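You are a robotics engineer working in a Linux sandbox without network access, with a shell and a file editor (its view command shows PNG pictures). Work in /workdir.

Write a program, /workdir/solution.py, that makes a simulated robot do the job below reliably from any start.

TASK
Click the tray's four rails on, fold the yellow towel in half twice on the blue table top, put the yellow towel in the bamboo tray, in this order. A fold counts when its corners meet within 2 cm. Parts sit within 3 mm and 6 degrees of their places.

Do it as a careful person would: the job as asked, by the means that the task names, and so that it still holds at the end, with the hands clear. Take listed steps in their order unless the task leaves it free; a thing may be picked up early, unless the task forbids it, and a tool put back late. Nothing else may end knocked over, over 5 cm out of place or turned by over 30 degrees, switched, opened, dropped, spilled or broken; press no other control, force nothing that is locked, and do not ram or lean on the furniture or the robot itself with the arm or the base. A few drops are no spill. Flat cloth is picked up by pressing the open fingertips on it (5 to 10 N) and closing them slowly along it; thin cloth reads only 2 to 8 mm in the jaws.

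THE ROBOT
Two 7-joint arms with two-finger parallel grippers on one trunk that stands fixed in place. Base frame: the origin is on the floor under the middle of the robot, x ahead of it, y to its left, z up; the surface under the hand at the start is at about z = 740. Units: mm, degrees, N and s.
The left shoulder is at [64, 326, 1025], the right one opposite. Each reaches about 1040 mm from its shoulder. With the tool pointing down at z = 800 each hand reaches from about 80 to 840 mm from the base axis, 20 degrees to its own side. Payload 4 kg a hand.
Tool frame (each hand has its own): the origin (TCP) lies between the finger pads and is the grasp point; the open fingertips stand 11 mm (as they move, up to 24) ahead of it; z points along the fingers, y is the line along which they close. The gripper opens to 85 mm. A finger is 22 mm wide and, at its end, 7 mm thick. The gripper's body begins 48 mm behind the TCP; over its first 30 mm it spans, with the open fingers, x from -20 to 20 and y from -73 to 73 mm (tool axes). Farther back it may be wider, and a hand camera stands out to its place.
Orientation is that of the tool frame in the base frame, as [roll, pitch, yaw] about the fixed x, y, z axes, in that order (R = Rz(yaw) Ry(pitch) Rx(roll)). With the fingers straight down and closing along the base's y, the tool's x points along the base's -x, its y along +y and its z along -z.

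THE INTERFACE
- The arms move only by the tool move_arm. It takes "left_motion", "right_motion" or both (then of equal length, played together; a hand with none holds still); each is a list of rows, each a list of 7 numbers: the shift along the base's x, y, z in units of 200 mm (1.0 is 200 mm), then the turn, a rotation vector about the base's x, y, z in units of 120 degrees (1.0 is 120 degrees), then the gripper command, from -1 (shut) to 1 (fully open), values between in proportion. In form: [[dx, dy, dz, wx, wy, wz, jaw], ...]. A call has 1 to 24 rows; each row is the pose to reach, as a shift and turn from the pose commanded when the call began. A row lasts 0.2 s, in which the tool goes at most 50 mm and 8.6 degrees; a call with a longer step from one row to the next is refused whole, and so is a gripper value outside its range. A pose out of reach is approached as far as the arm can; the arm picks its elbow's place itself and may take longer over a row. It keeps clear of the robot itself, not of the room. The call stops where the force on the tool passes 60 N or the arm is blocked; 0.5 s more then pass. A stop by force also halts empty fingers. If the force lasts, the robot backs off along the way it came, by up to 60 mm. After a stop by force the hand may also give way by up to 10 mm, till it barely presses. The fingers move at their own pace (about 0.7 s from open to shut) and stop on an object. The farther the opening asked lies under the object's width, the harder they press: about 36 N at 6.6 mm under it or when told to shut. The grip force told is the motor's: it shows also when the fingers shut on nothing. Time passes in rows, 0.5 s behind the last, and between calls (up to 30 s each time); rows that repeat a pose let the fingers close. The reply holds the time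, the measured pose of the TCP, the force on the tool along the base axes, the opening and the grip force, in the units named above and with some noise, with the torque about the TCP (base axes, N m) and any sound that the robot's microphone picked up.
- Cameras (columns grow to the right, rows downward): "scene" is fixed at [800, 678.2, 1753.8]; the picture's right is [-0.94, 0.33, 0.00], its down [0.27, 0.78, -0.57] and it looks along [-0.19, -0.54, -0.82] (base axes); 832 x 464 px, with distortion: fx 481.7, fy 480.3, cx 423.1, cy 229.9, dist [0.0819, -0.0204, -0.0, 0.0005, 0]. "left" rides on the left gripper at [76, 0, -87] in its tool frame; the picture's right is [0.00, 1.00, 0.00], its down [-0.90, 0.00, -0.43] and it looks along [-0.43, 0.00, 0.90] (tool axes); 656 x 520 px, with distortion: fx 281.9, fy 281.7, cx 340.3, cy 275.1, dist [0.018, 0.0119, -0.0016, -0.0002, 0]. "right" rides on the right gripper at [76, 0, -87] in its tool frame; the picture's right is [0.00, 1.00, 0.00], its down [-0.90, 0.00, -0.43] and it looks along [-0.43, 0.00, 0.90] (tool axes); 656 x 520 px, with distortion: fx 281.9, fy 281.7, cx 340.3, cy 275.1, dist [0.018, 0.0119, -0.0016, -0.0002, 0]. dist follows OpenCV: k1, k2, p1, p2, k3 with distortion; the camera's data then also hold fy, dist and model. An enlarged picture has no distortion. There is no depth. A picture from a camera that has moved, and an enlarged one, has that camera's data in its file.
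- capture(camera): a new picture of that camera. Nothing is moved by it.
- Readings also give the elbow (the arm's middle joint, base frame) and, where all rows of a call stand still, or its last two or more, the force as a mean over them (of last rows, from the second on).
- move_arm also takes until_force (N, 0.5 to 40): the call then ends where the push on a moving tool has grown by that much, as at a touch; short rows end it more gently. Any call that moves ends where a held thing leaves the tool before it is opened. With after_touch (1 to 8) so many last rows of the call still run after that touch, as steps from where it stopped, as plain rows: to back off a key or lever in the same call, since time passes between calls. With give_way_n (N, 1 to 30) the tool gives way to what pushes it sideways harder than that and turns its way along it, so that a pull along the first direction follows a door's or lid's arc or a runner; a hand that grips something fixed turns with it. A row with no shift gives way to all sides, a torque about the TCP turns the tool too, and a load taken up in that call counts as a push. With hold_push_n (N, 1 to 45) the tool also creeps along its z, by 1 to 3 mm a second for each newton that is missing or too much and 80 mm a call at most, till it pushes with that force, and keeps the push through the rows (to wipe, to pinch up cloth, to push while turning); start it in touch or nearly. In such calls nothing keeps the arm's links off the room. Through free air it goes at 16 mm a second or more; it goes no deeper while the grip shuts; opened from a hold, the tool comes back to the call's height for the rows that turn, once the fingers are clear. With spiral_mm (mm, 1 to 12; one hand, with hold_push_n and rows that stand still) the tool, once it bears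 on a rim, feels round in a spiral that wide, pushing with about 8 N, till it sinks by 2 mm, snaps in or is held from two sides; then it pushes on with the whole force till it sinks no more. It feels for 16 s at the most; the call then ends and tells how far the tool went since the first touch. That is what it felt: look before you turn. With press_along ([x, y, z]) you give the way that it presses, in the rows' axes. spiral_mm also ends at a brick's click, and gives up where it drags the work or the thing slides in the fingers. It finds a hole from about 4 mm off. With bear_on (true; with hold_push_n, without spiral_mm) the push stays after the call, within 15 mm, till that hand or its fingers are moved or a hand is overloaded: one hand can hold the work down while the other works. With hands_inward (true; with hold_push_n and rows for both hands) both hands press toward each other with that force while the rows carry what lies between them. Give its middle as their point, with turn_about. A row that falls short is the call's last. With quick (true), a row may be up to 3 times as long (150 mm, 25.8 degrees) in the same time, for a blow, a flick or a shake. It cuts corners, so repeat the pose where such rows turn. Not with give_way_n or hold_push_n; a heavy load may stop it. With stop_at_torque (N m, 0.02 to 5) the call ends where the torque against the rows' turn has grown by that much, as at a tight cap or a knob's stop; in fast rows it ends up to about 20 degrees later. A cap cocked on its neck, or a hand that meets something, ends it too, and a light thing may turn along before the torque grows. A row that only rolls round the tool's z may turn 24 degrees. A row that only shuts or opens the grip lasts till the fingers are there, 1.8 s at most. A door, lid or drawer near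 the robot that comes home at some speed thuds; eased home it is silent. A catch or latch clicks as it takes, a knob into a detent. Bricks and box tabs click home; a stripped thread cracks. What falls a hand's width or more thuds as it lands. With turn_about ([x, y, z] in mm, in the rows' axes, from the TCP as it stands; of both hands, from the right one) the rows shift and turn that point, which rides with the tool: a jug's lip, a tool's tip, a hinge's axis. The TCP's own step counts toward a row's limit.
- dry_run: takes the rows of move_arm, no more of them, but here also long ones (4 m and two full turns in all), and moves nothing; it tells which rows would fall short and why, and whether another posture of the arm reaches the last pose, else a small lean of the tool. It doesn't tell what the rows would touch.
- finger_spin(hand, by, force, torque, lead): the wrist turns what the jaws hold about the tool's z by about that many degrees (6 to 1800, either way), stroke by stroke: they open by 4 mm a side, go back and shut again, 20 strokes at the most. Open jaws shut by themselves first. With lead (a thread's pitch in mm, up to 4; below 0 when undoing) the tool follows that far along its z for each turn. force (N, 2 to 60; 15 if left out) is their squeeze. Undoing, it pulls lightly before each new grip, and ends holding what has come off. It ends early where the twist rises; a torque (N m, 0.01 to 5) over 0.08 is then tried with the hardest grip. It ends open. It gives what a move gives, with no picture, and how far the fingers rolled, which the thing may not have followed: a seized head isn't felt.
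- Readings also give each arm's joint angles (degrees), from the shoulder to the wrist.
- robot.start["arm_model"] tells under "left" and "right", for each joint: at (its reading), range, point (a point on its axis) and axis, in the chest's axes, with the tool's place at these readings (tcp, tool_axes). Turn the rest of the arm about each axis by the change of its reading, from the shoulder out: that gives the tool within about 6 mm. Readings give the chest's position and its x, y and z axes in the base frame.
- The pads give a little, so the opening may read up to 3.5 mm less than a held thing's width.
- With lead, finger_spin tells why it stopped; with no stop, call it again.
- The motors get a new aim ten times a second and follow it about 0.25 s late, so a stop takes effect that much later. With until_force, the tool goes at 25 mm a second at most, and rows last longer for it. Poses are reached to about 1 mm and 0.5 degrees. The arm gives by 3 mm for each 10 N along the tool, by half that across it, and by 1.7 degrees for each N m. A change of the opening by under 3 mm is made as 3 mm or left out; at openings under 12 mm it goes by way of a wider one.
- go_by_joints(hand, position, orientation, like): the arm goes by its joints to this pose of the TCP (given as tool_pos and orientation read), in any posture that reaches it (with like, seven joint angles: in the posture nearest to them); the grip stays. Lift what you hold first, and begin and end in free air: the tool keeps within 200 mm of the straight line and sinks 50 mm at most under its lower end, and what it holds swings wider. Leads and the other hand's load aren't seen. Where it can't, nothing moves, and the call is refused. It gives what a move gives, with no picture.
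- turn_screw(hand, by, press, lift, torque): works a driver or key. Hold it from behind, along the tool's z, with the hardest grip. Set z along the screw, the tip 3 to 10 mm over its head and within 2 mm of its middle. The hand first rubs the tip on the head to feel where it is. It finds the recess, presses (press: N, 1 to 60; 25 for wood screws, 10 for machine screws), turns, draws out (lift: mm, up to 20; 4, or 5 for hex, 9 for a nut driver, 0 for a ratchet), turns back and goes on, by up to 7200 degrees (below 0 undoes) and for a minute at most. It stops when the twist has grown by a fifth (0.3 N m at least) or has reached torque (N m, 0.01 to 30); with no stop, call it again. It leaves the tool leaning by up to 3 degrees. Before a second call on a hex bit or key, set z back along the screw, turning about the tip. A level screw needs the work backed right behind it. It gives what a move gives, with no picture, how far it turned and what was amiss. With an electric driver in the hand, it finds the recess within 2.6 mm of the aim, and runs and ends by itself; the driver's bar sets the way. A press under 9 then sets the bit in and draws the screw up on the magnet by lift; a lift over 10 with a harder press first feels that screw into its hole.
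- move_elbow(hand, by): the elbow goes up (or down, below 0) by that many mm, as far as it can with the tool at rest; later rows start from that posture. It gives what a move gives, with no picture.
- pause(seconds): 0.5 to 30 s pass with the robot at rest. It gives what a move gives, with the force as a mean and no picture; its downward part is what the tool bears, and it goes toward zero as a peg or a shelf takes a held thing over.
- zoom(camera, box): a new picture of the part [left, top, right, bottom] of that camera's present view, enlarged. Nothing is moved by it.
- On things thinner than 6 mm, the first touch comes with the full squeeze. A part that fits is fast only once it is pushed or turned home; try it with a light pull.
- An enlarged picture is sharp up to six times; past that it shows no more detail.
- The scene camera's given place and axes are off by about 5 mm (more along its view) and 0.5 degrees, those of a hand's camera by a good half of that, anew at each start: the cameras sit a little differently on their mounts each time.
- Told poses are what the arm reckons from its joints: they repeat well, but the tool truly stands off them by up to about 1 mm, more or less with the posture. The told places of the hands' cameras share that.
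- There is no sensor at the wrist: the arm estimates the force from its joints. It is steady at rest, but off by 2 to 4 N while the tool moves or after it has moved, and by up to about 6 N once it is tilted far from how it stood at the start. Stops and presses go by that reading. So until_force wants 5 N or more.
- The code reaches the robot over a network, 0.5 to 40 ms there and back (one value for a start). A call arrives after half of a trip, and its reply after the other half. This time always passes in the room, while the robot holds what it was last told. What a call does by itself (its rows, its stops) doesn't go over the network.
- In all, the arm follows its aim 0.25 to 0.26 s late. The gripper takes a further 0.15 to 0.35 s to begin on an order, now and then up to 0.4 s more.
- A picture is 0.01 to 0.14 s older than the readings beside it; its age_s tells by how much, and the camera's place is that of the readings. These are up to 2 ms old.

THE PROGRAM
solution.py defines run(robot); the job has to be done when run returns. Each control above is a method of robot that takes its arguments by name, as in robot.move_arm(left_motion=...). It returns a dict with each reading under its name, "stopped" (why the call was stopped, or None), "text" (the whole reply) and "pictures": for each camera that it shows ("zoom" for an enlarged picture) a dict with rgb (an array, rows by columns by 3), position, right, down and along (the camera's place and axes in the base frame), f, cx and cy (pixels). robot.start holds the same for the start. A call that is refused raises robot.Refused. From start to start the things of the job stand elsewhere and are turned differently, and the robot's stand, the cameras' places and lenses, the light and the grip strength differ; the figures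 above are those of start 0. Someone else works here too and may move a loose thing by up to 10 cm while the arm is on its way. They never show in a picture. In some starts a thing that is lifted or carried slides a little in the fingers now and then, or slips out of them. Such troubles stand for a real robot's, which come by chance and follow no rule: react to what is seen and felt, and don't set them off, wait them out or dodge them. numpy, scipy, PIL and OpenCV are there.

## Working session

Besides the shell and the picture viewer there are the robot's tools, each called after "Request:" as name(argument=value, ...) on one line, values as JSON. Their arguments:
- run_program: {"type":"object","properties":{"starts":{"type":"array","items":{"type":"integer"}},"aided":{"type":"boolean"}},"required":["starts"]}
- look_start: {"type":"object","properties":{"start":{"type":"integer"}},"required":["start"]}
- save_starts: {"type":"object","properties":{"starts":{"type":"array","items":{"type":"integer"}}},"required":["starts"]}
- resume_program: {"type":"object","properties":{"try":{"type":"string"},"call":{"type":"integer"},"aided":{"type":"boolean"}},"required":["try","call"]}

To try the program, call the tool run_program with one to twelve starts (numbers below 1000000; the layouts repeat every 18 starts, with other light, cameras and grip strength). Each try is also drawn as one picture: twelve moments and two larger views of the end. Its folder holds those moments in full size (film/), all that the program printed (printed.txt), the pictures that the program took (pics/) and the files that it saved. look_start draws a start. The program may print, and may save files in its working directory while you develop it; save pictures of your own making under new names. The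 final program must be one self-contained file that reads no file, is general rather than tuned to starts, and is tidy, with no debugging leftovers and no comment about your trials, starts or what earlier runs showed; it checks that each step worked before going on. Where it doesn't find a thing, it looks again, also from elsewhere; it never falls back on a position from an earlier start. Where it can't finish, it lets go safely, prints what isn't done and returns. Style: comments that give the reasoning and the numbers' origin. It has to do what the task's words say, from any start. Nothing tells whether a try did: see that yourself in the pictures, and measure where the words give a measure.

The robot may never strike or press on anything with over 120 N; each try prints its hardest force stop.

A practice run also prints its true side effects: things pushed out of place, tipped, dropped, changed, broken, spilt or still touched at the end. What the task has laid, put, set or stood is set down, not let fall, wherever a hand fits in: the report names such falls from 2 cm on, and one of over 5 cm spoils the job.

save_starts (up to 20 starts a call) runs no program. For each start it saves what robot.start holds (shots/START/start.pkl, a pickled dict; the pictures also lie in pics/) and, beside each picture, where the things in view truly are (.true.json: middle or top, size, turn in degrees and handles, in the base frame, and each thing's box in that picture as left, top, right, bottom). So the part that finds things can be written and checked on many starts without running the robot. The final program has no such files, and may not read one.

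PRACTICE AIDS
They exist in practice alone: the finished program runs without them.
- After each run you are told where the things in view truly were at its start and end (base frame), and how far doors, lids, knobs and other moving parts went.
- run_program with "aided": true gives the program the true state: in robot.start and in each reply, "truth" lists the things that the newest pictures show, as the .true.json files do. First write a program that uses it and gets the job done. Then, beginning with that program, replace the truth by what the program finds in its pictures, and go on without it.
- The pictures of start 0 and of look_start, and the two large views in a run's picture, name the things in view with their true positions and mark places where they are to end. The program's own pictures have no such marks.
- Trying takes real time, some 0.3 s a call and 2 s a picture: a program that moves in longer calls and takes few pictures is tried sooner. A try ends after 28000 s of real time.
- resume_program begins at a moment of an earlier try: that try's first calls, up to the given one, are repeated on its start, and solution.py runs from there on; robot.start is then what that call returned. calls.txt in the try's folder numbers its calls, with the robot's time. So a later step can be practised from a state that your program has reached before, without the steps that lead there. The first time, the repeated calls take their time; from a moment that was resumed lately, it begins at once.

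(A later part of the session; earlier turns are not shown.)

```bash
cd /workdir; ls; ls dev; wc -l dev/{lib,tray,rails,railwork,towel,towelwork,dbg,cx,x5,x9,m3}.py; cat dev/b.sh; cat dev/towelwork.py
```

```text
dev
pics
runs
shots
solution.py
start0
an1.py
an2.py
b.sh
crop.py
cx.py
d24.py
dbg.py
ds.py
e1.py
e2.py
e3.py
e4.py
ed.py
ex.py
layouts.pkl
ld.py
lib.py
m1.py
m2.py
m3.py
mont.py
off.py
offl.py
old
ortho.py
q.sh
queue
rails.py
railwork.py
rows.py
s.sh
sum.sh
t1.py
t10.py
t11.py
t2.py
t3.py
t4.py
t5.py
t6.py
t7.py
t8.py
t9.py
t_inhand.py
t_inhand2.py
t_rails.py
t_roll.py
t_roll2.py
towel.py
towelwork.py
tray.py
v.sh
x1.py
x2.py
x3.py
x4.py
x5.py
x6.py
x7.py
x8.py
x9.py
xq.py
  398 dev/lib.py
   91 dev/tray.py
  154 dev/rails.py
  365 dev/railwork.py
  103 dev/towel.py
  366 dev/towelwork.py
   67 dev/dbg.py
   36 dev/cx.py
   37 dev/x5.py
    6 dev/x9.py
    9 dev/m3.py
 1632 total
#!/bin/sh
cd /workdir/dev; F=""; for f in lib tray rails railwork towel towelwork; do [ -f $f.py ] && F="$F $f.py"; done
cat $F dbg.py "$@" > ../solution.py; python3 -m py_compile ../solution.py && rm -rf ../__pycache__; date


# ---------------------------------------------------------------- handling cloth

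def tray_gap(bench, xy):
    """How far xy lies from the tray's outline."""
    local = (np.asarray(xy) - bench.tray[:2]) @ np.array([way(bench.tray[2]), across(way(bench.tray[2]))]).T
    return np.linalg.norm(np.maximum(np.abs(local) - TRAY_HALF, 0), axis=-1)


def near_x(bench):
    """How near to the robot cloth may lie."""
    return max(bench.table[0] - TABLE_HALF[0] + 25, 390.0)


def free_y(bench, width, wanted):
    """The y nearest to wanted at which cloth of that width lies clear of the tray and of the top's left edge."""
    return min(max(wanted, tray_box(bench.tray)[:, 1].max() + width / 2 + 30),
               bench.table[1] + TABLE_HALF[1] - width / 2 - 40)


def see_towel(bench, distance=420.0):
    """The whole towel in one picture of the right hand's camera, which is the calibrated one."""
    xy = bench.table - [50, 0] if bench.towel is None else bench.towel
    for shift in (None, (-60, 120), (-60, -200), (80, 0), (-120, 260)):
        if shift:
            xy, distance = bench.table + shift, 540.0
        for _ in range(3):
            view = bench.look_at("right", xy, distance)
            update_tray(bench, view)
            try:
                cloth = Cloth(bench, view)
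            except Mishap:
                break
            bench.towel = cloth.middle
            if cloth.whole and dist(cloth.middle, xy) < 100:
                return cloth
            xy, distance = cloth.middle, min(distance + 70 * (not cloth.whole), 560.0)
    raise Stuck("the towel was not found")


def hover(bench, poses, height=110.0):
    """Bring the hands named over these poses, with the other one out of the way."""
    bench.go_empty(30, **{h: changed(poses[h], shift=height * UP) if h in poses else aside(h) for h in HANDS})


def carry(bench, stations, step=18.0):
    """Take the held cloth through these poses of the hands, and make sure that it is still held."""
    bench.move(**{h: [s[h] for s in stations] for h in stations[0]}, step=step)
    if min(bench.width(h) for h in stations[0]) < 0.7:
        raise Mishap("the cloth slipped from the fingers")


def let_go(bench):
    """Open the hands and draw them back. One that is blocked by the other gets a second turn."""
    for hand in 2 * HANDS:
        try:
            if bench.q[hand][6] < 30:
                bench.grip(hand, 50)
            q = bench.q[hand]
            if q[2] < CARRY_Z:
                bench.move(**{hand: reaching(hand, tip_of(q) + [0, 15 * SIDE[hand], CARRY_Z + 40 - q[2]], q[3], q[4:6], q[6])})
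        except Mishap:
            pass


# ---------------------------------------------------------------- spreading the towel

CORNERS = np.array([(1, -1), (1, 1), (-1, 1), (-1, -1)])      # by the signs of x and y


def plan_slide(bench, tracks):
    """For one or two tracks of equal length: the poses of the hands that can follow them, or None."""
    if len(tracks) == 2:        # the left hand rather takes what lies left, or farther out
        tracks = sorted(tracks, key=lambda t: -np.mean(t, axis=0) @ way(55))
        choices = [dict(zip(HANDS, order)) for order in (tracks, tracks[::-1])]
    else:
        choices = [{h: tracks[0]} for h in sorted(HANDS, key=lambda h: dist(SHOULDER[h][:2], np.mean(tracks[0], axis=0)))]
    for choice in choices:
        line = choice["left"][0] - choice["right"][0] if len(choice) == 2 else np.array([0.0, 200.0])
        # Side by side the hands need 150 mm; for less they lean apart.
        lean = max(0.0, 150 - np.linalg.norm(line)) / 4 * unit(line)
        plan = {h: [reaching(h, at(xy, TABLE_Z + 8), heading_near(h, track[0], angle(line) - 90, 180), -SIDE[h] * lean, 0)
                    for xy in track] for h, track in choice.items()}
        over = {h: changed(plan[h][0], shift=(0, 0, 110)) if h in plan else aside(h) for h in HANDS}
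        if bench.can_do([over] + [{**over, **{h: plan[h][i] for h in plan}} for i in range(len(tracks[0]))]):
            return plan
    return None


def slide(bench, cloth, plan):
    """Press shut fingertips on the cloth with 7 N and slide them along, after a last look that it still
    lies as it did. A pinch near a corner would curl it for good; a fingertip just slips once it is taut."""
    hover(bench, {h: plan[h][0] for h in plan})
    if cloth.has_moved(bench.look(max(plan))):
        raise Mishap("the towel has been moved")
    bench.move(**{h: plan[h][0] for h in plan})
    bench.move(**{h: bench.q[h] for h in plan}, rest=6, hold_push_n=7, press_along=DOWN)
    bench.move(**{h: [changed(q, shift=(bench.q[h][2] - plan[h][0][2]) * UP) for q in plan[h][1:]] for h in plan},
               step=12, hold_push_n=7, press_along=DOWN)
    bench.move(**{h: changed(plan[h][-1], shift=(0, 0, 110)) for h in plan})
    bench.move(**{h: changed(bench.q[h], opening=85) for h in plan})


def handle(bench, cloth, corner):
    """Where to press on the cloth to draw out that corner (signs of x and y), and how surely it is one."""
    out = (cloth.outline - cloth.middle) * corner
    merit = out.sum(1) / 280 + cloth.pointed
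    merit[(out.min(1) < 0) | (tray_gap(bench, cloth.outline) < 40) | (bench.inside(cloth.outline) < 10)] = -1
    k = merit.argmax()
    return cloth.outline[k] + 16 * unit(cloth.inner(k) - cloth.outline[k]), max(cloth.pointed[k], 0.3) * (merit[k] > 0)


def draw_out(bench, cloth, size, drawn):
    """Slide the two corners that gain most by it to where the flat towel has them. drawn counts, for each
    corner, how much it has been drawn lately: one that did not follow must not be tried for ever."""
    half = size / 2
    centre = np.array([near_x(bench) + half[0], free_y(bench, size[1], 50)])
    starts, sure = map(np.array, zip(*(handle(bench, cloth, corner) for corner in CORNERS)))
    goals = centre + CORNERS * (half - 12)
    strokes = []
    for picks in ([0, 1], [1, 2], [2, 3], [3, 0], [0, 2], [1, 3], [0], [1], [2], [3]):
        if sure[picks].min() == 0 or (len(picks) == 2 and dist(*starts[picks]) < 70):
            continue
        # Cloth can't be pushed. So the hands part first, and then go on only along the line between them.
        shift = np.zeros(2)
        for k in picks:
            shift = np.where((starts[k] - goals[k] - shift) * CORNERS[k] > 0, starts[k] - goals[k], shift)
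        ends = goals[picks] + shift * (CORNERS[picks].sum(0) != 0)
        gain = sure[picks] ** 2 / (1 + drawn[picks]) @ np.minimum(np.linalg.norm(ends - starts[picks], axis=1) + 5, 120)
        # A pull along a diagonal shears the weave.
        gain *= 0.6 if picks in ([0, 2], [1, 3]) else 1
        strokes.append((gain, picks, [[starts[k], goals[k] + shift, end] for k, end in zip(picks, ends)]))
    for _, picks, tracks in sorted(strokes, key=lambda stroke: -stroke[0]):
        plan = plan_slide(bench, tracks)
        if plan:
            drawn /= 2
            drawn[picks] += 1
            slide(bench, cloth, plan)
            bench.towel = (centre + cloth.middle) / 2
            return
    raise Mishap("no corner of the towel can be reached")


def unroll(bench, cloth, shape, k):
    """Slide that side of the cloth inward: a flap folded under it clings to the table and rolls out."""
    a, b = shape.side(k)
    inward, along = unit(shape.side_middle(k + 2) - shape.side_middle(k)), unit(b - a)
    # The flaps that are left at this stage are up to 50 mm deep, and take twice that to roll out.
    for spots in ((-110, 110), (0,)):
        plan = plan_slide(bench, [[(a + b) / 2 + s * along + depth * inward for depth in (70, 190)] for s in spots])
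        if plan:
            return slide(bench, cloth, plan)


def spread(bench):
    """Work the towel until it lies open and within reach. Ripples do no harm, for it is hung up next; flaps do."""
    drawn, unrolled, before = np.zeros(4), np.zeros(4), 0.0
    for stroke in range(24):
        try:
            cloth = see_towel(bench)
            shape = cloth.shape(0)
            size = TOWEL if shape.size[0] > 380 else TOWEL[::-1]
            short = np.tile(size[::-1], 2) - shape.lengths
            # The cloth bends over about 25 mm, so no flap is smaller; a stubborn towel is allowed more by and by.
            allowed = 13 + max(stroke - 12, 0)
            tucked = shape.faults.max() > allowed or short.max() > allowed + 3
            placed = shape.corners[:, 0].min() < near_x(bench) + 30 and in_reach("right", pose(at(shape.corners[2], 830), 0))
            if not tucked and shape.skew < 25 and placed:
                return cloth, shape
            if tucked and 0.8 < cloth.area < before + 0.08:
                k = np.argmax(shape.faults + np.maximum(np.roll(short, 1), np.roll(short, -1)) / 2 - 15 * unrolled)
                unrolled[k] += 1
                drawn[:], before = 0, 0.0
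                unroll(bench, cloth, shape, k)
            else:
                before = cloth.area
                draw_out(bench, cloth, size, drawn)
        except Mishap as mishap:
            print("Trying again, because", mishap)
            let_go(bench)
    raise Stuck("the towel would not lie flat")


# ---------------------------------------------------------------- folding

# How a hand holds an edge: its fingertips lie depth behind that edge and inset within the side edge.
# turn is its heading less that of the line from the right hand to the left; lean is how it lets go.
Hold = namedtuple("Hold", "depth inset turn lean")
P = dict(pd1=42.0, d1=31.0, inset=20.0, margin=12.0, tilt=2.5, zl1=-12.0, zend=10.0, short1=0.0, wopen=40.0, loop1=8.0, peel1=5.0, shear=4.0,
         bite=26.0, al=18.0, left2=30.0, zl2=-5.0, H=65.0, loop2=4.0, peel2=7.0, short2=13.0, shortl=0.0, rail=1, brush=90.0)


def find_corner(bench, view, guess, outward):
    """The corner of the cloth, within 50 mm of guess, that points in that direction."""
    level = grid(guess, angle(outward), (70, 50), TABLE_Z + 2, 1.0)
    reddish = (view.sample(level, view.red) > 0.22) & view.shows(level) & (bench.inside(level) > 3)
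    labels, count = ndimage.label(ndimage.binary_opening(reddish, disc(1)))
    dye = np.bincount(labels[view.sample(level, view.dyed) > 0.5], minlength=count + 2)[1:]
    points = level[labels == 1 + dye.argmax()][:, :2]
    reach = (points - guess) @ unit(outward)
    if dye.max() < 200 or reach.max() > 66:
        raise Mishap("a corner of the towel is not where it should be")
    # The middle of the outermost 4 mm of a right-angled corner lies 3 mm behind its point.
    return points[reach > reach.max() - 4].mean(0) + 3 * unit(outward)


def astride(hand, hold, corner, heading, inward, depth):
    """The open jaws with one fingertip on the cloth and the other on the top, just off the edge.
    They lean a little, so that the outer one surely reaches the top."""
    tip = at(corner + depth * inward - SIDE[hand] * hold.inset * way(heading), TABLE_Z + 8)
    return finger_pose(reaching(hand, tip, heading + hold.turn, P['tilt'] * inward, depth + P['margin']), -inward)


def pinch_edge(bench, holds, corners, heading, inward, depth):
    """Take an edge near its corners: one finger pins the cloth, the other sweeps the edge up against it.
    Each hand goes by its own camera, whose error then cancels when it lays that corner on another."""
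    hover(bench, {h: astride(h, holds[h], corners[h], heading, inward, depth) for h in holds}, 70)
    seen = {h: find_corner(bench, bench.look(h), corners[h], SIDE[h] * way(heading) - inward) for h in holds}
    if max(dist(seen[h], corners[h]) for h in holds) > 18:
        raise Mishap("the towel has been moved")
    bench.move(**{h: astride(h, holds[h], seen[h], heading, inward, depth) for h in holds})
    bench.move(**{h: bench.q[h] for h in holds}, rest=6, hold_push_n=12)
    bench.move(**{h: [changed(bench.q[h], opening=w, shift=at(inward, 0) * (bench.q[h][6] - w) / 2)
                      for w in np.linspace(bench.q[h][6] - 4, 0, 11)] for h in holds}, rest=2, hold_push_n=12)
    if min(bench.width(h) for h in holds) < 0.7:
        raise Mishap("the fingers missed the cloth")
    return seen


def holding(holds, corners, heading, ahead, place, share=0.0):
    """Both hands in the upright planes that run ahead from these corners. place(hold) tells how far and
    how high; share is the part of its last lean that a hand has by then."""
    station = {}
    for hand, hold in holds.items():
        far, high = place(hold)
        spot = corners[hand] - SIDE[hand] * hold.inset * way(heading) + far * ahead
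        station[hand] = reaching(hand, at(spot, TABLE_Z + high), heading + hold.turn, share * hold.lean * ahead, 0)
    return station


def ends(middle, heading, width):
    return {h: middle + SIDE[h] * way(heading) * width / 2 for h in HANDS}


def hang_up(holds, corners, heading, inward, goal, turn, length):
    """Peel the cloth off the top by its held edge, and swing it round until it hangs over the goal
    with that heading. The hands keep their distance."""
    sense = np.sign(inward @ across(way(heading)))
    start, width = (corners["left"] + corners["right"]) / 2, dist(*corners.values())
    stations = []
    for done, rise, share in ((0.0, 0.12, 0.9), (0.3, 0.4, 0.75), (0.6, 0.7, 0.6), (0.85, 1.0, 0.45), (1.0, 1.0, 0.35)):
        turned = heading + done * (turn - heading)
        middle = start + done * (goal - start) + inward * (35 + 0.35 * length * rise) * (1 - done)
        stations.append(holding(holds, ends(middle, turned, width), turned, sense * across(way(turned)),
                                lambda hold: (0.0, rise * (length - hold.depth + 25)), share))
    return stations


def fold_over(bench, holds, corners, heading, ahead, length, crease, peel, short, shear=0.0):
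    """Lay the lower half of the hanging cloth ahead from about these corners, and the upper half back
    on it. Turning an edge over would leave the held part tucked under; this way it keeps its face up."""
    def arc(degrees, more):
        return lambda hold: (crease, 4) + (crease - hold.depth - short[hold] + more) * way(degrees)

    def stations(*places):
        return [holding(holds, corners, heading, ahead, place, share) for place, share in places]

    # The lower edge touches down at a flat angle, so that it trails instead of stubbing.
    for s in stations((lambda hold: (-P['brush'] + 40, length - hold.depth - 3), 0.35), (lambda hold: (30.0, length - hold.depth - 30), 0.35),
                      (lambda hold: (crease + 45, crease - hold.depth), 0.3), (arc(105, peel), 0.25)):
        carry(bench, [s], 15)
    corners = {h: find_corner(bench, bench.look(h), corners[h], SIDE[h] * way(heading) - ahead) + shear * way(heading) for h in HANDS}
    dbg_corners(bench, corners)
    for s in stations((arc(130, peel), 0.65), (arc(155, peel), 0.9)):
        carry(bench, [s], 12)
    last = stations((lambda hold: (hold.depth + short[hold], P['zend'] + 4 * (hold.lean > 0)), 1.0))
    carry(bench, last, 12)
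    release(bench, holds, last[0], -ahead)


def release(bench, holds, poses, outward):
    """Open so that the held edge springs flat, with the finger still that could drag it. A hand that
    has a finger under the cloth draws it out before it rises."""
    under = {h: holds[h].lean > 0 for h in holds}
    opened = {h: [finger_pose(changed(q, opening=w), -outward if under[h] else outward)
                  for w in np.linspace(12, 24 if under[h] else P['wopen'], 4)] for h, q in poses.items()}
    bench.move(**opened)
    dbg_mark(bench, "open")
    bench.move(**{h: [changed(opened[h][-1], shift=at(42 * outward, z - 30) if under[h] else z * UP) for z in (30, 80)] for h in poses}, step=10)
    dbg_mark(bench, "off")
    bench.move(**{h: reaching(h, at(tip_of(bench.q[h]), CARRY_Z), bench.q[h][3] + 40 * under[h], opening=85) for h in poses})


def first_fold(bench, shape):
    """Take the left hem, and leave the towel with both hems toward the robot."""
    far, near = shape.side(1)
    heading = angle(far - near)
    inward = -across(way(heading))
    holds = {h: Hold(P['d1'], P['inset'], 0.0, P['zl1']) for h in HANDS}
    corners = pinch_edge(bench, holds, {"left": far, "right": near}, heading, inward, P['pd1'])
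    # The right hand needs 160 mm beside the tray for the second fold.
    middle, ahead = np.array([near_x(bench) + 35, free_y(bench, TOWEL[1] + 130, 60) + 65]), way(0)
    carry(bench, hang_up(holds, corners, heading, inward, middle - P['brush'] * ahead, 90, TOWEL[0]), 20)
    fold_over(bench, holds, ends(middle, 90, dist(*corners.values())), 90, ahead, TOWEL[0], TOWEL[0] / 2 - P['loop1'], P['peel1'],
              {holds['left']: P['short1']}, P['shear'])
    bench.towel = middle + ahead * TOWEL[0] / 4


def second_fold(bench, shape):
    """Take the right edge, and leave the towel with its corners away from the robot. A pinch would shift
    the two loose corners against each other. So the left hand lifts the edge at the crease, and the
    right hand goes under it there, runs along it, and takes both corners flat between its pads."""
    corner, crease = shape.side(3)
    heading = angle(crease - corner)
    along, inward = way(heading), across(way(heading))
    holds = {"left": Hold(P['left2'], 26.0, 0.0, P['zl2'])}
    crease = pinch_edge(bench, holds, {"left": crease - 8 * along}, heading, inward, 42.0)["left"]
    carry(bench, [{"left": changed(bench.q["left"], shift=at(-8 * along, 55))}], 12)

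    def scoop(far, depth, opening, rise=0.0):
        # At 58 degrees the open knuckles just clear the top; the lower finger is 7 mm thick.
        tip = at(corner + far * along + depth * inward, TABLE_Z + 7 + rise)
        return finger_pose(tip_pose(tip, heading - 180, 58 * inward, opening), inward)

    entry = dist(corner, crease) - 124
    bench.move(right=[scoop(entry, -30, 70, 150), scoop(entry, -15, 70)])
    seen = find_corner(bench, bench.look("right"), corner, -along - inward)
    dbg_corners(bench, {"right": seen})
    corner = corner + along * ((seen - corner) @ along)
    bench.move(right=[scoop(dist(corner, crease) - 124, P['bite'] + 8, 70), scoop(P['al'], P['bite'], 50)], step=8)
    bench.move(right=[scoop(P['al'], P['bite'], w) for w in (40, 30, 22, 14, 6, 0)], rest=2)
    if bench.width("right") < 1.6:      # two layers read 2.3
        raise Mishap("the fingers did not get both corners")
    dbg_scoop(bench, along, inward)
    holds["right"] = Hold(P['bite'], P['al'] + 8, -180.0, 58.0)
    corners = {"left": crease, "right": corner - 8 * along}
    turn = P['H']
    middle, ahead = np.array([near_x(bench) + 185, free_y(bench, 360, 30)]), across(way(turn))
    carry(bench, hang_up(holds, corners, heading, inward, middle - P['brush'] * ahead, turn, TOWEL[1]), 20)
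    fold_over(bench, holds, ends(middle, turn, dist(*corners.values())), turn, ahead, TOWEL[1], TOWEL[1] / 2 - P['loop2'], P['peel2'],
              {holds['left']: P['shortl'], holds['right']: P['short2']})
    bench.towel = middle + ahead * TOWEL[1] / 4


def stow(bench, shape):
    """Carry the twice folded towel by its last crease into the tray, which stands crosswise."""
    left, right = shape.side(2)
    heading, length = angle(left - right), 152.0
    inward = -across(way(heading))
    holds = {"left": Hold(44.0, 26.0, 0.0, 0.0), "right": Hold(44.0, 26.0, -180.0, 0.0)}
    corners = pinch_edge(bench, holds, {"left": left, "right": right}, heading, inward, 48.0)
    turn = 90 + wrap(bench.tray[2] - 90, 180)
    ahead = across(way(turn))
    goal = ends(bench.tray[:2] - ahead * length / 2, turn, dist(*corners.values()))
    floor, hang = FLOOR_Z - TABLE_Z, length - 44

    def over_tray(far, high):
        return holding(holds, goal, turn, ahead, lambda hold: (far, high))

    carry(bench, [holding(holds, corners, heading, inward, lambda hold: place) for place in ((48 + hang / 2, 0.9 * hang), (hang + 20, hang + 75))]
          + [over_tray(-55, hang + 75)], 15)
    for place in ((-55, hang + 20), (20, 110), (60, 60), (hang - 15, 28), (hang + 6, floor + 14), (hang + 2, floor + 6)):
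        carry(bench, [over_tray(*place)], 12)
    release(bench, holds, over_tray(hang + 2, floor + 6), ahead)
    bench.towel = bench.tray[:2]
```

```bash
cd /workdir/dev; cat lib.py; cat x5.py; cat x9.py; cat m3.py; cat cx.py; cat dbg.py
```

```text
from collections import namedtuple

import cv2
import numpy as np
from scipy import ndimage
from scipy.optimize import least_squares
from scipy.spatial.transform import Rotation

HANDS = ("left", "right")
OTHER = {"left": "right", "right": "left"}
SIDE = {"left": 1.0, "right": -1.0}
SHOULDER = {"left": np.array([64.0, 326.0, 1025.0]), "right": np.array([64.0, -326.0, 1025.0])}
UPPER_ARM, FOREARM, WRIST = 421.0, 314.0, 310.0     # from the arm model; WRIST ends at the TCP
REACH = 712.0                               # shoulder to wrist: 735 with a straight elbow, less a margin
TIP = 24.0                                  # nearly shut fingertips stand this far ahead of the TCP
CAMERA = np.array([76.0, 0.0, -87.0])       # a hand camera's place in the tool frame
GAZE = np.array([-0.125, 0.0, 0.992])       # halfway between the picture's top and the fingertips
TABLE_Z = 740.0
TABLE_HALF = np.array([314.0, 487.0])       # of the blue top, along x and y
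UP, DOWN = np.array([0.0, 0.0, 1.0]), [0.0, 0.0, -1.0]


class Mishap(Exception):
    """A step went wrong in a way that a new look and another try may mend."""


class Stuck(Exception):
    """A step can't be done; the text says why."""


def unit(v):
    v = np.asarray(v, float)
    return v / max(np.linalg.norm(v), 1e-9)


def way(deg):
    return np.array([np.cos(np.radians(deg)), np.sin(np.radians(deg))])


def angle(v):
    return float(np.degrees(np.arctan2(v[1], v[0])))


def wrap(deg, period=360.0):
    return (deg + period / 2) % period - period / 2


def across(v):
    return np.array([-v[1], v[0]])


def at(xy, z):
    return np.array([xy[0], xy[1], z], float)


def dist(a, b):
    return float(np.linalg.norm(np.asarray(a, float) - np.asarray(b, float)))


def ramp(value, low, high):
    return np.clip((value - low) / (high - low), 0, 1)


def grid(centre, heading, half, z, cell):
    """Points of a level rectangle; rows run along heading, columns to its left."""
    u = np.arange(-half[0], half[0] + cell / 2, cell)[:, None, None]
    v = np.arange(-half[1], half[1] + cell / 2, cell)[None, :, None]
    return at(centre, z) + u * at(way(heading), 0) + v * at(across(way(heading)), 0)


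def disc(radius):
    return cv2.getStructuringElement(cv2.MORPH_ELLIPSE, (2 * int(round(radius)) + 1,) * 2)


def largest_patch(mask):
    labels, count = ndimage.label(mask)
    return labels == 1 + np.bincount(labels.ravel())[1:].argmax() if count else mask


# ---------------------------------------------------------------- poses

def pose(point, heading, lean=(0.0, 0.0), opening=85.0):
    """A hand's state as [x, y, z, heading, lean x, lean y, opening].

    heading is the compass direction of the tool's x (the camera's side) with the fingers
    down; it is never wrapped, so that paths keep off the wrist's stop at about +-180.
    lean then tips the fingers toward that level direction by its length in degrees."""
    return np.array([*point, heading, *lean, opening], float)


def swing(lean):
    return Rotation.from_rotvec([lean[1], -lean[0], 0.0], degrees=True).as_matrix()


def axes(q):
    c, s = way(q[3])
    return swing(q[4:6]) @ np.array([[c, s, 0.0], [s, -c, 0.0], [0.0, 0.0, -1.0]])


def changed(q, point=None, heading=None, lean=None, opening=None, shift=(0, 0, 0)):
    return pose((q[:3] if point is None else np.asarray(point, float)) + shift,
                q[3] if heading is None else heading, q[4:6] if lean is None else lean,
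                q[6] if opening is None else opening)


def tip_of(q):
    return q[:3] + TIP * axes(q)[:, 2]


def tip_pose(tip, heading, lean=(0.0, 0.0), opening=85.0):
    """The pose that has the shut fingertips at that point."""
    q = pose(tip, heading, lean, opening)
    q[:3] -= TIP * axes(q)[:, 2]
    return q


def finger_pose(q, toward):
    """Shift a pose so that one open finger's tip stands where the shut tips would, and the other
    finger beside it in that level direction. The tips draw back by 13 mm as the jaws open fully."""
    _, y, z = axes(q).T
    return changed(q, shift=np.sign(y[:2] @ toward) * y * q[6] / 2 + 13 * (q[6] / 85) ** 2 * z)


def in_reach(hand, q):
    """Whether the arm, elbow up, gets there without straightening or bending the wrist to its stop (117)."""
    z = axes(q)[:, 2]
    line = q[:3] - WRIST * z - SHOULDER[hand]
    span = np.linalg.norm(line)
    if not 300 < span <= REACH:
        return False
    line /= span
    at_wrist = np.arccos((span ** 2 + FOREARM ** 2 - UPPER_ARM ** 2) / (2 * span * FOREARM))
    forearm = line * np.cos(at_wrist) - unit(UP - line[2] * line) * np.sin(at_wrist)
    return forearm @ z > np.cos(np.radians(107))


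def outward(hand, point):
    return angle(np.asarray(point[:2]) - SHOULDER[hand][:2])


def heading_near(hand, point, heading, period=360.0):
    """The same heading, counted from the middle of the wrist's range (camera outward)."""
    middle = outward(hand, point)
    return middle + wrap(heading - middle, period)


def reaching(hand, tip, heading, lean=(0.0, 0.0), opening=85.0):
    """Fingertips at tip, leaning away from the shoulder by as little as the reach demands."""
    for extra in range(0, 90, 2):
        q = tip_pose(tip, heading, lean + extra * way(outward(hand, tip)), opening)
        if in_reach(hand, q):
            return q
    return tip_pose(tip, heading, lean, opening)


def viewing(hand, point, heading, distance):
    """The pose that has point in the middle of what the hand's camera sees past the open fingers."""
    for lean in range(0, 60, 2):
        q = pose(point, heading, lean * way(outward(hand, point)))
        q[:3] -= axes(q) @ (CAMERA + distance * GAZE)
        if in_reach(hand, q):
            break
    return q


def aside(hand):
    """Where an idle hand waits, clear of the other arm and of its camera's view."""
    return pose((400.0, 400.0 * SIDE[hand], 1020.0), 0.0)


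# ---------------------------------------------------------------- pictures

class View:
    """A hand camera's picture, freed of distortion, with its colours measured against the blue top.

    red is log(R/G) and yellow is log(G/B), each less the top's own value, so that neither shade nor
    colour cast matters. Measured (red, yellow): top (0, 0), rail (0.45, 0.3), tray (0.4, 0.52),
    towel (0.45, 0.9 and more), the towel's stripes (0.25, 0.3)."""

    def __init__(self, picture, mount, opening, tint=None):
        self.K = np.array([[picture["f"], 0, picture["cx"]],
                           [0, picture.get("fy", picture["f"]), picture["cy"]], [0, 0, 1.0]])
        self.told = (np.array(picture["position"], float),
                     np.array([picture["right"], picture["down"], picture["along"]], float))
        self.correct(mount)
        rows, cols = picture["rgb"].shape[:2]
        u, v = cv2.initUndistortRectifyMap(self.K, np.array(picture.get("dist", np.zeros(5)), float),
                                           None, self.K, (cols, rows), cv2.CV_32FC1)
        rgb = cv2.remap(picture["rgb"].astype(np.float32), u, v, cv2.INTER_LINEAR, None, cv2.BORDER_REPLICATE)
        self.log = np.log(cv2.GaussianBlur(rgb, (0, 0), 0.6) + 12.0)
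        # The fingertips begin 0.10 to 0.16 below the optical axis, the knuckles 0.33 below it.
        side, low = np.abs(u - self.K[0, 2]) / self.K[0, 0], (v - self.K[1, 2]) / self.K[1, 1]
        gap, tips = opening / 255.0, 0.08 + 0.06 * opening / 85.0
        fingers = (low > tips) & (side > gap - 0.04) & (side < gap + 0.16 + 1.2 * (low - tips))
        self.seen = (u > 1) & (u < cols - 2) & (v > 1) & (v < rows - 2) & ~fingers & (low < 0.30)
        chroma = self.log[..., :2] - self.log[..., 1:]
        if tint is None:        # the top is the one large bluish thing in a first, wide view
            tint = chroma[self.seen][np.argsort(chroma[self.seen].sum(1))[self.seen.sum() // 8]]
        like_top = self.seen & (np.abs(chroma - tint).max(2) < 0.1)
        self.tint = np.median(chroma[like_top], axis=0) if like_top.sum() > 5000 else tint
        self.red, self.yellow = np.moveaxis(chroma - self.tint, 2, 0)
        self.blue = self.seen & (np.abs(self.red) < 0.14) & (np.abs(self.yellow) < 0.2)
        self.dyed = self.seen & (self.yellow - self.red > 0.4) & (self.yellow > 0.7)

    def correct(self, mount):
        """mount: how far the camera truly sits off its told place (mm) and axes (degrees)."""
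        place, R = self.told
        self.place = place + mount[:3] @ R
        self.R = Rotation.from_rotvec(mount[3:], degrees=True).as_matrix() @ R

    def pixels(self, points):
        c = (np.asarray(points, float) - self.place) @ self.R.T @ self.K.T
        return np.clip(c[..., :2] / np.maximum(c[..., 2:], 1e-3), -5000, 5000)

    def on_level(self, pixels, z):
        rays = np.column_stack([pixels, np.ones(len(pixels))]) @ np.linalg.inv(self.K).T @ self.R
        return self.place + rays * ((z - self.place[2]) / rays[:, 2])[:, None]

    def sample(self, points, image):
        """The image's values at a 2-d array of points; 0 outside the picture."""
        uv = self.pixels(points).astype(np.float32)
        return cv2.remap(image.astype(np.float32), uv[..., 0], uv[..., 1], cv2.INTER_LINEAR)

    def shows(self, points):
        return self.sample(points, self.seen) > 0.99

    def region(self, outline):
        """The pixels within a convex outline of points in space."""
        mask = np.zeros(self.seen.shape, np.uint8)
        ahead = outline[(outline - self.place) @ self.R[2] > 30]
        if len(ahead):
            cv2.fillConvexPoly(mask, cv2.convexHull(np.round(self.pixels(ahead)).astype(np.int32)), 1)
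        return mask > 0

    def edges(self, points, normals, span):
        """For each point of an expected outline: how far out (mm) the colour changes most."""
        steps = np.linspace(-span, span, 41)
        line = points[:, None] + steps[None, :, None] * normals[:, None]
        profile = ndimage.gaussian_filter1d(self.sample(line, self.log), 1.0, axis=1)
        slope = np.linalg.norm(np.gradient(profile, steps, axis=1), axis=2)
        k = np.clip(slope.argmax(1), 1, len(steps) - 2)
        a, b, c = (slope[np.arange(len(k)), k + i] for i in (-1, 0, 1))
        between = np.clip(0.5 * (a - c) / np.minimum(a - 2 * b + c, -1e-6), -1, 1)
        return steps[k] + between * (steps[1] - steps[0])


# ---------------------------------------------------------------- the robot at its table

class Bench:
    """The arms and their cameras, with what is known of the table and the tray."""

    def __init__(self, robot):
        self.robot = robot
        self.q = {h: pose((0, 0, 0), -180.0 * SIDE[h]) for h in HANDS}
        self.mount = {h: np.zeros(6) for h in HANDS}
        self.tint = {h: None for h in HANDS}
        self.table = None           # middle of the blue top
        self.overview = []
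        self.tray = None            # x, y and the heading of its length
        self.tray_home = None       # where the tray is to go back to, once it has been pulled away
        self.filled = set()         # sides of the tray that have their rail
        self.clicks = 0
        self.towel = None           # where to look for the towel first
        self.take(robot.start)

    def take(self, reply):
        """Rows are relative, so each call starts from the pose that was last measured."""
        self.reply = reply
        self.clicks += "snap" in str(reply.get("heard"))
        for h in HANDS:
            R = Rotation.from_euler("xyz", reply[h + "_orientation"], degrees=True).as_matrix()
            lean = unit(R[:2, 2]) * np.degrees(np.arccos(np.clip(-R[2, 2], -1, 1)))
            heading = angle((swing(lean).T @ R)[:2, 0])
            old = self.q[h]
            self.q[h] = pose(reply[h + "_tool_pos"], old[3] + wrap(heading - old[3]), lean, old[6])

    def width(self, hand):
        return self.reply[hand + "_grip_width"]

    def rows(self, hand, states):
        start = self.q[hand]
        return [[*((q[:3] - start[:3]) / 200.0),
                 *(Rotation.from_matrix(axes(q) @ axes(start).T).as_rotvec(degrees=True) / 120.0),
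                 float(np.clip(q[6] / 42.5 - 1, -1, 1))] for q in states]

    def move(self, step=42.0, turn=7.5, rest=0, **goals):
        """Go through one pose or a list of poses for each hand named, in rows of at most step mm and
        turn degrees; other keywords go to move_arm. Tells whether a touch that was asked for ended it."""
        paths = {h: np.atleast_2d(goals.pop(h)) for h in HANDS if h in goals}
        states = {h: [] for h in paths}
        last = {h: self.q[h] for h in paths}
        for k in range(len(next(iter(paths.values())))):
            gaps = [paths[h][k] - last[h] for h in paths]
            n = int(np.ceil(max(max(np.linalg.norm(g[:3]) / step, np.linalg.norm(g[3:6]) / turn, 1)
                                for g in gaps)))
            for h, gap in zip(paths, gaps):
                states[h] += [last[h] + gap * (i + 1) / n for i in range(n)]
                last[h] = paths[h][k]
        for h in paths:
            states[h] += [last[h]] * rest
        total = len(states[h])
        size = int(np.ceil(total / np.ceil(total / 20)))
        for i in range(0, total, size):
            part = {h: states[h][i:i + size] for h in paths}
            try:
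                reply = self.robot.move_arm(**{h + "_motion": self.rows(h, part[h]) for h in paths}, **goals)
            except self.robot.Refused as refusal:
                raise Mishap(f"a move was refused: {refusal}")
            for h in paths:
                self.q[h] = part[h][-1].copy()
            self.take(reply)
            if reply["stopped"] and "as much as was asked" in reply["stopped"]:
                return True
            if reply["stopped"] and "spiral_mm" not in goals:
                raise Mishap(reply["stopped"].split(";")[0])
            if "out of reach" in reply["text"]:
                raise Mishap("a pose was out of reach")
        return False

    def can_do(self, stations):
        """Whether the arms would get through these poses, one for each hand named at each station."""
        try:
            reply = self.robot.dry_run(**{h + "_motion": self.rows(h, [s[h] for s in stations]) for h in stations[0]})
        except self.robot.Refused:
            return False
        return reply["text"].startswith("every row is in reach")

    def reset_posture(self, hand, q):
        """Go to q with the shoulder bent forward and the elbow up: all joints are mid-range there."""
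        side, bearing = SIDE[hand], outward(hand, q)
        like = [-side * bearing, 25, 0, 85, 0, 70, -side * (q[3] - bearing)]
        try:
            reply = self.robot.go_by_joints(
                hand=hand, position=q[:3].tolist(), like=[float(a) for a in like],
                orientation=Rotation.from_matrix(axes(q)).as_euler("xyz", degrees=True).tolist())
        except self.robot.Refused:      # the posture stays as it is, which mostly does as well
            self.move(**{hand: changed(q, opening=self.q[hand][6])})
            return
        self.q[hand] = changed(q, opening=self.q[hand][6])
        self.take(reply)

    def go_empty(self, drift=60, **goals):
        """Move empty hands high over the table. Near the shoulder the arm's first and third joints
        drift apart, until the elbow sinks or a joint meets its stop: that is set right here."""
        def in_turn():      # who goes toward its own side goes first
            for hand in sorted(goals, key=lambda h: SIDE[h] * (self.q[h][1] - goals[h][1])):
                self.go_empty(drift, **{hand: goals[hand]})

        if len(goals) == 2 and self.q["left"][1] - self.q["right"][1] < 160:
            return in_turn()
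        for hand in goals:
            joints = self.reply[hand + "_joint angles"]
            if abs(joints[2]) > drift or joints[3] < 0:
                self.lift(hand, 950)
                self.reset_posture(hand, pose((520.0, 300.0 * SIDE[hand], 1000.0), 0.0))
        # Arms that move together make way for each other with their elbows, but may meet on the way.
        if len(goals) == 2 and not self.can_do([goals]):
            return in_turn()
        self.move(**goals)

    def grip(self, hand, opening):
        self.move(**{hand: changed(self.q[hand], opening=opening)})

    def lift(self, hand, z):
        """Straight up to z at least, leaning only if the reach demands it."""
        q = self.q[hand]
        if q[2] < z:
            self.move(**{hand: reaching(hand, tip_of(q) + (z - q[2]) * UP, q[3], q[4:6], q[6])})

    def look(self, hand):
        picture = self.robot.capture(camera=hand)["pictures"][hand]
        view = View(picture, self.mount[hand], self.width(hand), self.tint[hand])
        self.tint[hand] = view.tint
        return view

    def look_at(self, hand, xy, distance, heading=0.0):
        """A picture of that place on the table, with the other hand out of the way."""
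        self.go_empty(**{OTHER[hand]: aside(OTHER[hand]), hand: viewing(hand, at(xy, TABLE_Z), heading, distance)})
        return self.look(hand)

    def look_over(self):
        """Two pictures, the left hand's and the right hand's, that together show all within reach."""
        self.go_empty(**{h: viewing(h, at(self.table + [-70, 240 * SIDE[h]], TABLE_Z), 0, 530) for h in HANDS})
        self.overview = [self.look(hand) for hand in HANDS]
        return self.overview

    def inside(self, xy):
        """How far xy lies within the edges of the blue top."""
        return (TABLE_HALF - np.abs(np.asarray(xy)[..., :2] - self.table)).min(-1)


def find_table(views):
    """The middle of the top's rectangle that takes in the most blue and the least else."""
    cell = 4.0
    level = grid((620.0, 0.0), 0, (700, 900), TABLE_Z, cell)
    votes = sum(v.sample(level, 2.0 * largest_patch(v.blue) - v.seen) for v in views)
    score = ndimage.uniform_filter(votes, 2 * (TABLE_HALF // cell) + 1, mode="constant")
    return level[np.unravel_index(score.argmax(), score.shape)][:2]
def TC(A):
    A.robot.capture(camera='scene'); t=truth('towel')
    return np.array(t[0]['own_corners']) if t else np.zeros((4,3))
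def show(A,tag):
    c=TC(A); D=np.linalg.norm(c[:,None]-c,axis=2).round().astype(int); t=truth('towel')
    log(tag,str((c-[0,0,740]).round().astype(int).tolist()).replace(', ',','),[D[0,1],D[1,2],D[2,3],D[3,0],D[0,2],D[1,3]],'w',A.width('left'),A.width('right'),'tips',str([(tip_of(A.q[h])-[0,0,740]).round().astype(int).tolist() for h in HANDS]).replace(', ',','),'top',t and int(t[0]['top_z']-740)); return c
def dbg_corners(A,C): log('   corners',list(C.values()))
def dbg_mark(A,t):
    show(A,'  '+t)
    if PICS:
        for h in HANDS: A.robot.zoom(camera=h,box=[200,195,480,405])
def dbg_scoop(A,e,d): show(A,'  scooped')
PICS=0
_carry=carry
def carry(b,st,step=18.):
    _carry(b,st,step); show(b,'  carried')
_pe=pinch_edge
def pinch_edge(b,*a):
    r=_pe(b,*a); show(b,'  pinched'); log('   corners',list(r.values())); return r
def fold_stage(A,S):
    first_fold(A,S)
    C=see_towel(A,360); S=C.shape(0); log('FOLD1',S.lengths,S.faults,S.skew)
    second_fold(A,S)
    C=see_towel(A,300); S=C.shape(P['H']-90); log('FOLD2',S.lengths,S.faults,S.skew)
    locate_tray(A)
    if A.tray_home is None: A.tray_home=A.tray.copy()
    drag_tray(A,np.array([max(near_x(A)+90,480),-250,A.tray[2]+wrap(90-A.tray[2],180)]))
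    C=see_towel(A,300)
    stow(A,C.shape(P['H']-90))
    C=see_towel(A,300); S=C.shape(0); log('STOWED',S.lengths,S.faults,S.corners.mean(0),A.tray)
def towel_stage(A):
    over=tray_box(A.tray)[:,1].max()+195
    if over>15:
        if A.tray_home is None: A.tray_home=A.tray.copy()
        drag_tray(A,A.tray-[0,over,0])
    C,S=spread(A); log('SPREAD',S.lengths,S.faults,S.skew)
    fold_stage(A,S)
def run(robot):
  global PICS; PICS=1
  try:
    A=boot(robot,'051_start71',182)
    towel_stage(A)
  except Exception: log('FAILED',_tb.format_exc())
def run(robot):
    A = Bench(robot)
    try:
        survey(A)
        click_rails_on(A)
        log('RAILS DONE'); keep(A)
        towel_stage(A)
    except Exception as e:
        log('FAILED',_tb.format_exc()[-400:])


def boot(robot,state=None,n='',hl=0,hr=0):
    A=Bench(robot)
    if state:
        d=_pickle.load(open(f'/workdir/runs/{state}/state{n}.pkl','rb')); q=d.pop('q'); vars(A).update(d)
        hl,hr=q['left'][3],q['right'][3]
    for h,hd in zip(HANDS,(hl,hr)):
        A.q[h][3]=hd+wrap(A.q[h][3]-hd); A.q[h][6]=A.width(h) if A.width(h)>14 else 0
    return A
def keep(A):
    for f in('state.pkl',f'state{_N[0]}.pkl'): _pickle.dump({k:v for k,v in vars(A).items() if k not in('robot','reply','overview')},open(f,'wb'))
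def tc(tag=''):
    t=truth('towel')
    if not t: log(tag,'towel unseen'); return None
    t=t[0]; c=np.array(t['own_corners']); D=np.linalg.norm(c[:,None]-c,axis=2).round().astype(int)
    log(tag,str(c.astype(int).tolist()).replace(', ',','),[D[0,1],D[1,2],D[2,3],D[3,0],D[0,2],D[1,3]],t['lies_open'],int(t['top_z']))
    return c
def tw(A,tag='',cam='scene'):
    A.robot.capture(camera=cam); return tc(tag)
def W(A,tag): log('  ',tag,'w',A.width('left'),A.width('right'),'tips',tip_of(A.q['left']),tip_of(A.q['right']))
def draw(C,size=330):
    v=C.view; L=grid(C.middle,180,(size*.8,size),742,1.4); im=np.clip(v.sample(L,np.exp(v.log)-12),0,255).astype(np.uint8).copy()
    px=lambda p:tuple(int(x) for x in ((L[0,0,:2]-p)/1.4)[::-1])
    for k in np.flatnonzero(C.pointed): cv2.putText(im,f'{C.pointed[k]:.1f}',px(C.outline[k]),0,.4,(255,255,255),1)
    for t in truth('towel'):
        for i,c in enumerate(t['own_corners']): cv2.circle(im,px(np.array(c[:2])),3,(255,0,0),1)
    if C.shape(0).faults.max()<30: cv2.polylines(im,[np.array([px(p) for p in C.shape(0).corners])],True,(0,255,255),1)
    cv2.putText(im,f'{C.area:.2f}',(4,34),0,.45,(255,255,255),1)
    cv2.imwrite(f'c{_N[0]:03d}.png',im[...,::-1])
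_see=see_towel
def see_towel(A,*a):
    C=_see(A,*a); draw(C); keep(A); tc(f'see {C.area:.2f}'); return C
trace('unroll',after=lambda r,b,c,s,k:['side',k,s.faults,s.lengths])
_fmt0=_fmt
def _fmt(x): return '' if isinstance(x,Cloth) else _fmt0(x)


# ---- development only
import time as _time, pickle as _pickle, json as _json, functools as _ft, traceback as _tb
_LOG = open('log.txt', 'w'); _B=[None]; _N=[0]; _TRUTH=[[]]
def log(*a):
    with np.printoptions(precision=1, suppress=True, linewidth=250, floatmode='maxprec'):
        t=_B[0].reply['time_s'] if _B[0] is not None and hasattr(_B[0],'reply') else 0
        print(f'[{_N[0]} {t:.0f}s]',*[_fmt(x) for x in a], file=_LOG, flush=True)
def _fmt(x):
    if isinstance(x,(float,np.floating)): return f'{x:.2f}' if abs(x)<10 else f'{x:.1f}'
    if isinstance(x,(tuple,list)): return '('+' '.join(str(_fmt(y)) for y in x)+')'
    if isinstance(x,np.ndarray) and x.size>24: return f'<{x.shape}>'
    if isinstance(x,(View,Bench)): return ''
    return x
print_=print
def print(*a,**k):
    if 'file' not in k: log('PRINT',*a)
    print_(*a,**k)
def truth(name,r=None):
    return [t for t in (_TRUTH[0] if r is None else r.get('truth', [])) if name in t['name'] and 'centre' in t]
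class _Robot:
    def __init__(s,r): s.r=r; s.start=r.start; s.Refused=r.Refused
    def __getattr__(s,n):
        f=getattr(s.r,n)
        def g(**k):
            _N[0]+=1; r=f(**k)
            if n in('capture','zoom'): _TRUTH[0]=r.get('truth',[])
            elif n!='dry_run':
                st=r.get('stopped')
                print_(_N[0],n,round(r['time_s']),*[np.round(r[h+k]).astype(int).tolist() for h in HANDS for k in('_tool_pos','_joint angles','_elbow')],file=_J,flush=True)
                if n=='go_by_joints' and _N[0]>2: log('  reset',k['hand'])
                if (st and 'as much as was asked' not in st) or r.get('heard'): log('  STOP' if st else '  heard',(st or '').replace('; the commanded pose is now the measured one','')[:200],r.get('heard'))
                if 'out of reach' in r['text']: log('  REACH',[l for l in r['text'].split('\n') if 'out of reach' in l or 'joint angles' in l],_B[0].q)
            return r
        return g
_init=Bench.__init__
def _i(self,robot): _B[0]=self; _init(self,_Robot(robot))
Bench.__init__=_i
def trace(*names,after=None):
    for n in names:
        def mk(n,f):
            def g(*a,**k):
                if after is None: log('>',n,*a[1:])
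                r=f(*a,**k)
                if after is not None: log('<',n,r,*after(r,*a))
                return r
            return g
        globals()[n]=mk(n,globals()[n])
def brief(A,h,tag=''):
    log('  ',tag,h,A.q[h],'w',A.width(h),'F',np.array(A.reply[h+'_ft_force']))
def joints(A): log('    joints',np.round(A.reply['left_joint angles']),np.round(A.reply['right_joint angles']))
def _near(name,p):
    T=truth(name)
    if not T: return None
    t=min(T,key=lambda t:dist(t['centre'][:2],p[:2])); return (np.array(t['centre']),t['yaw'],t['tilt'])
trace('move_rail','hand_over','seat_rail','drag_tray','set_down')
trace('measure_rail',after=lambda r,b,h,g:[h,'true',r and _near('rail',r.middle)])
trace('calibrate_on_tray',after=lambda r,b:[b.tray,b.mount['right'],'table',b.table])
trace('rail_in_hand',after=lambda r,v,q,l:['true',(lambda t:t and ((t[0][:2]-q[:2])@way(q[3]),(t[0][:2]-q[:2])@across(way(q[3])),q[2]-t[0][2],t[2]))(_near('rail',q)),'tray',_B[0].tray,_near('bamboo',q)])
trace('check_rails',after=lambda r,b:[b.filled])
_J=open('joints.txt','w')
def zoom(bench,point,mm=120):
    p=bench.robot.capture(camera='scene')['pictures']['scene']
    R=np.array([p['right'],p['down'],p['along']]); c=R@(np.array(point,float)-p['position'])
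    u,v=p['cx']+p['f']*c[0]/c[2],p['cy']+p['f']*c[1]/c[2]; r=mm*p['f']/c[2]
    return bench.robot.zoom(camera='scene',box=[int(u-r),int(v-r*.7),int(u+r),int(v+r*.7)])
```

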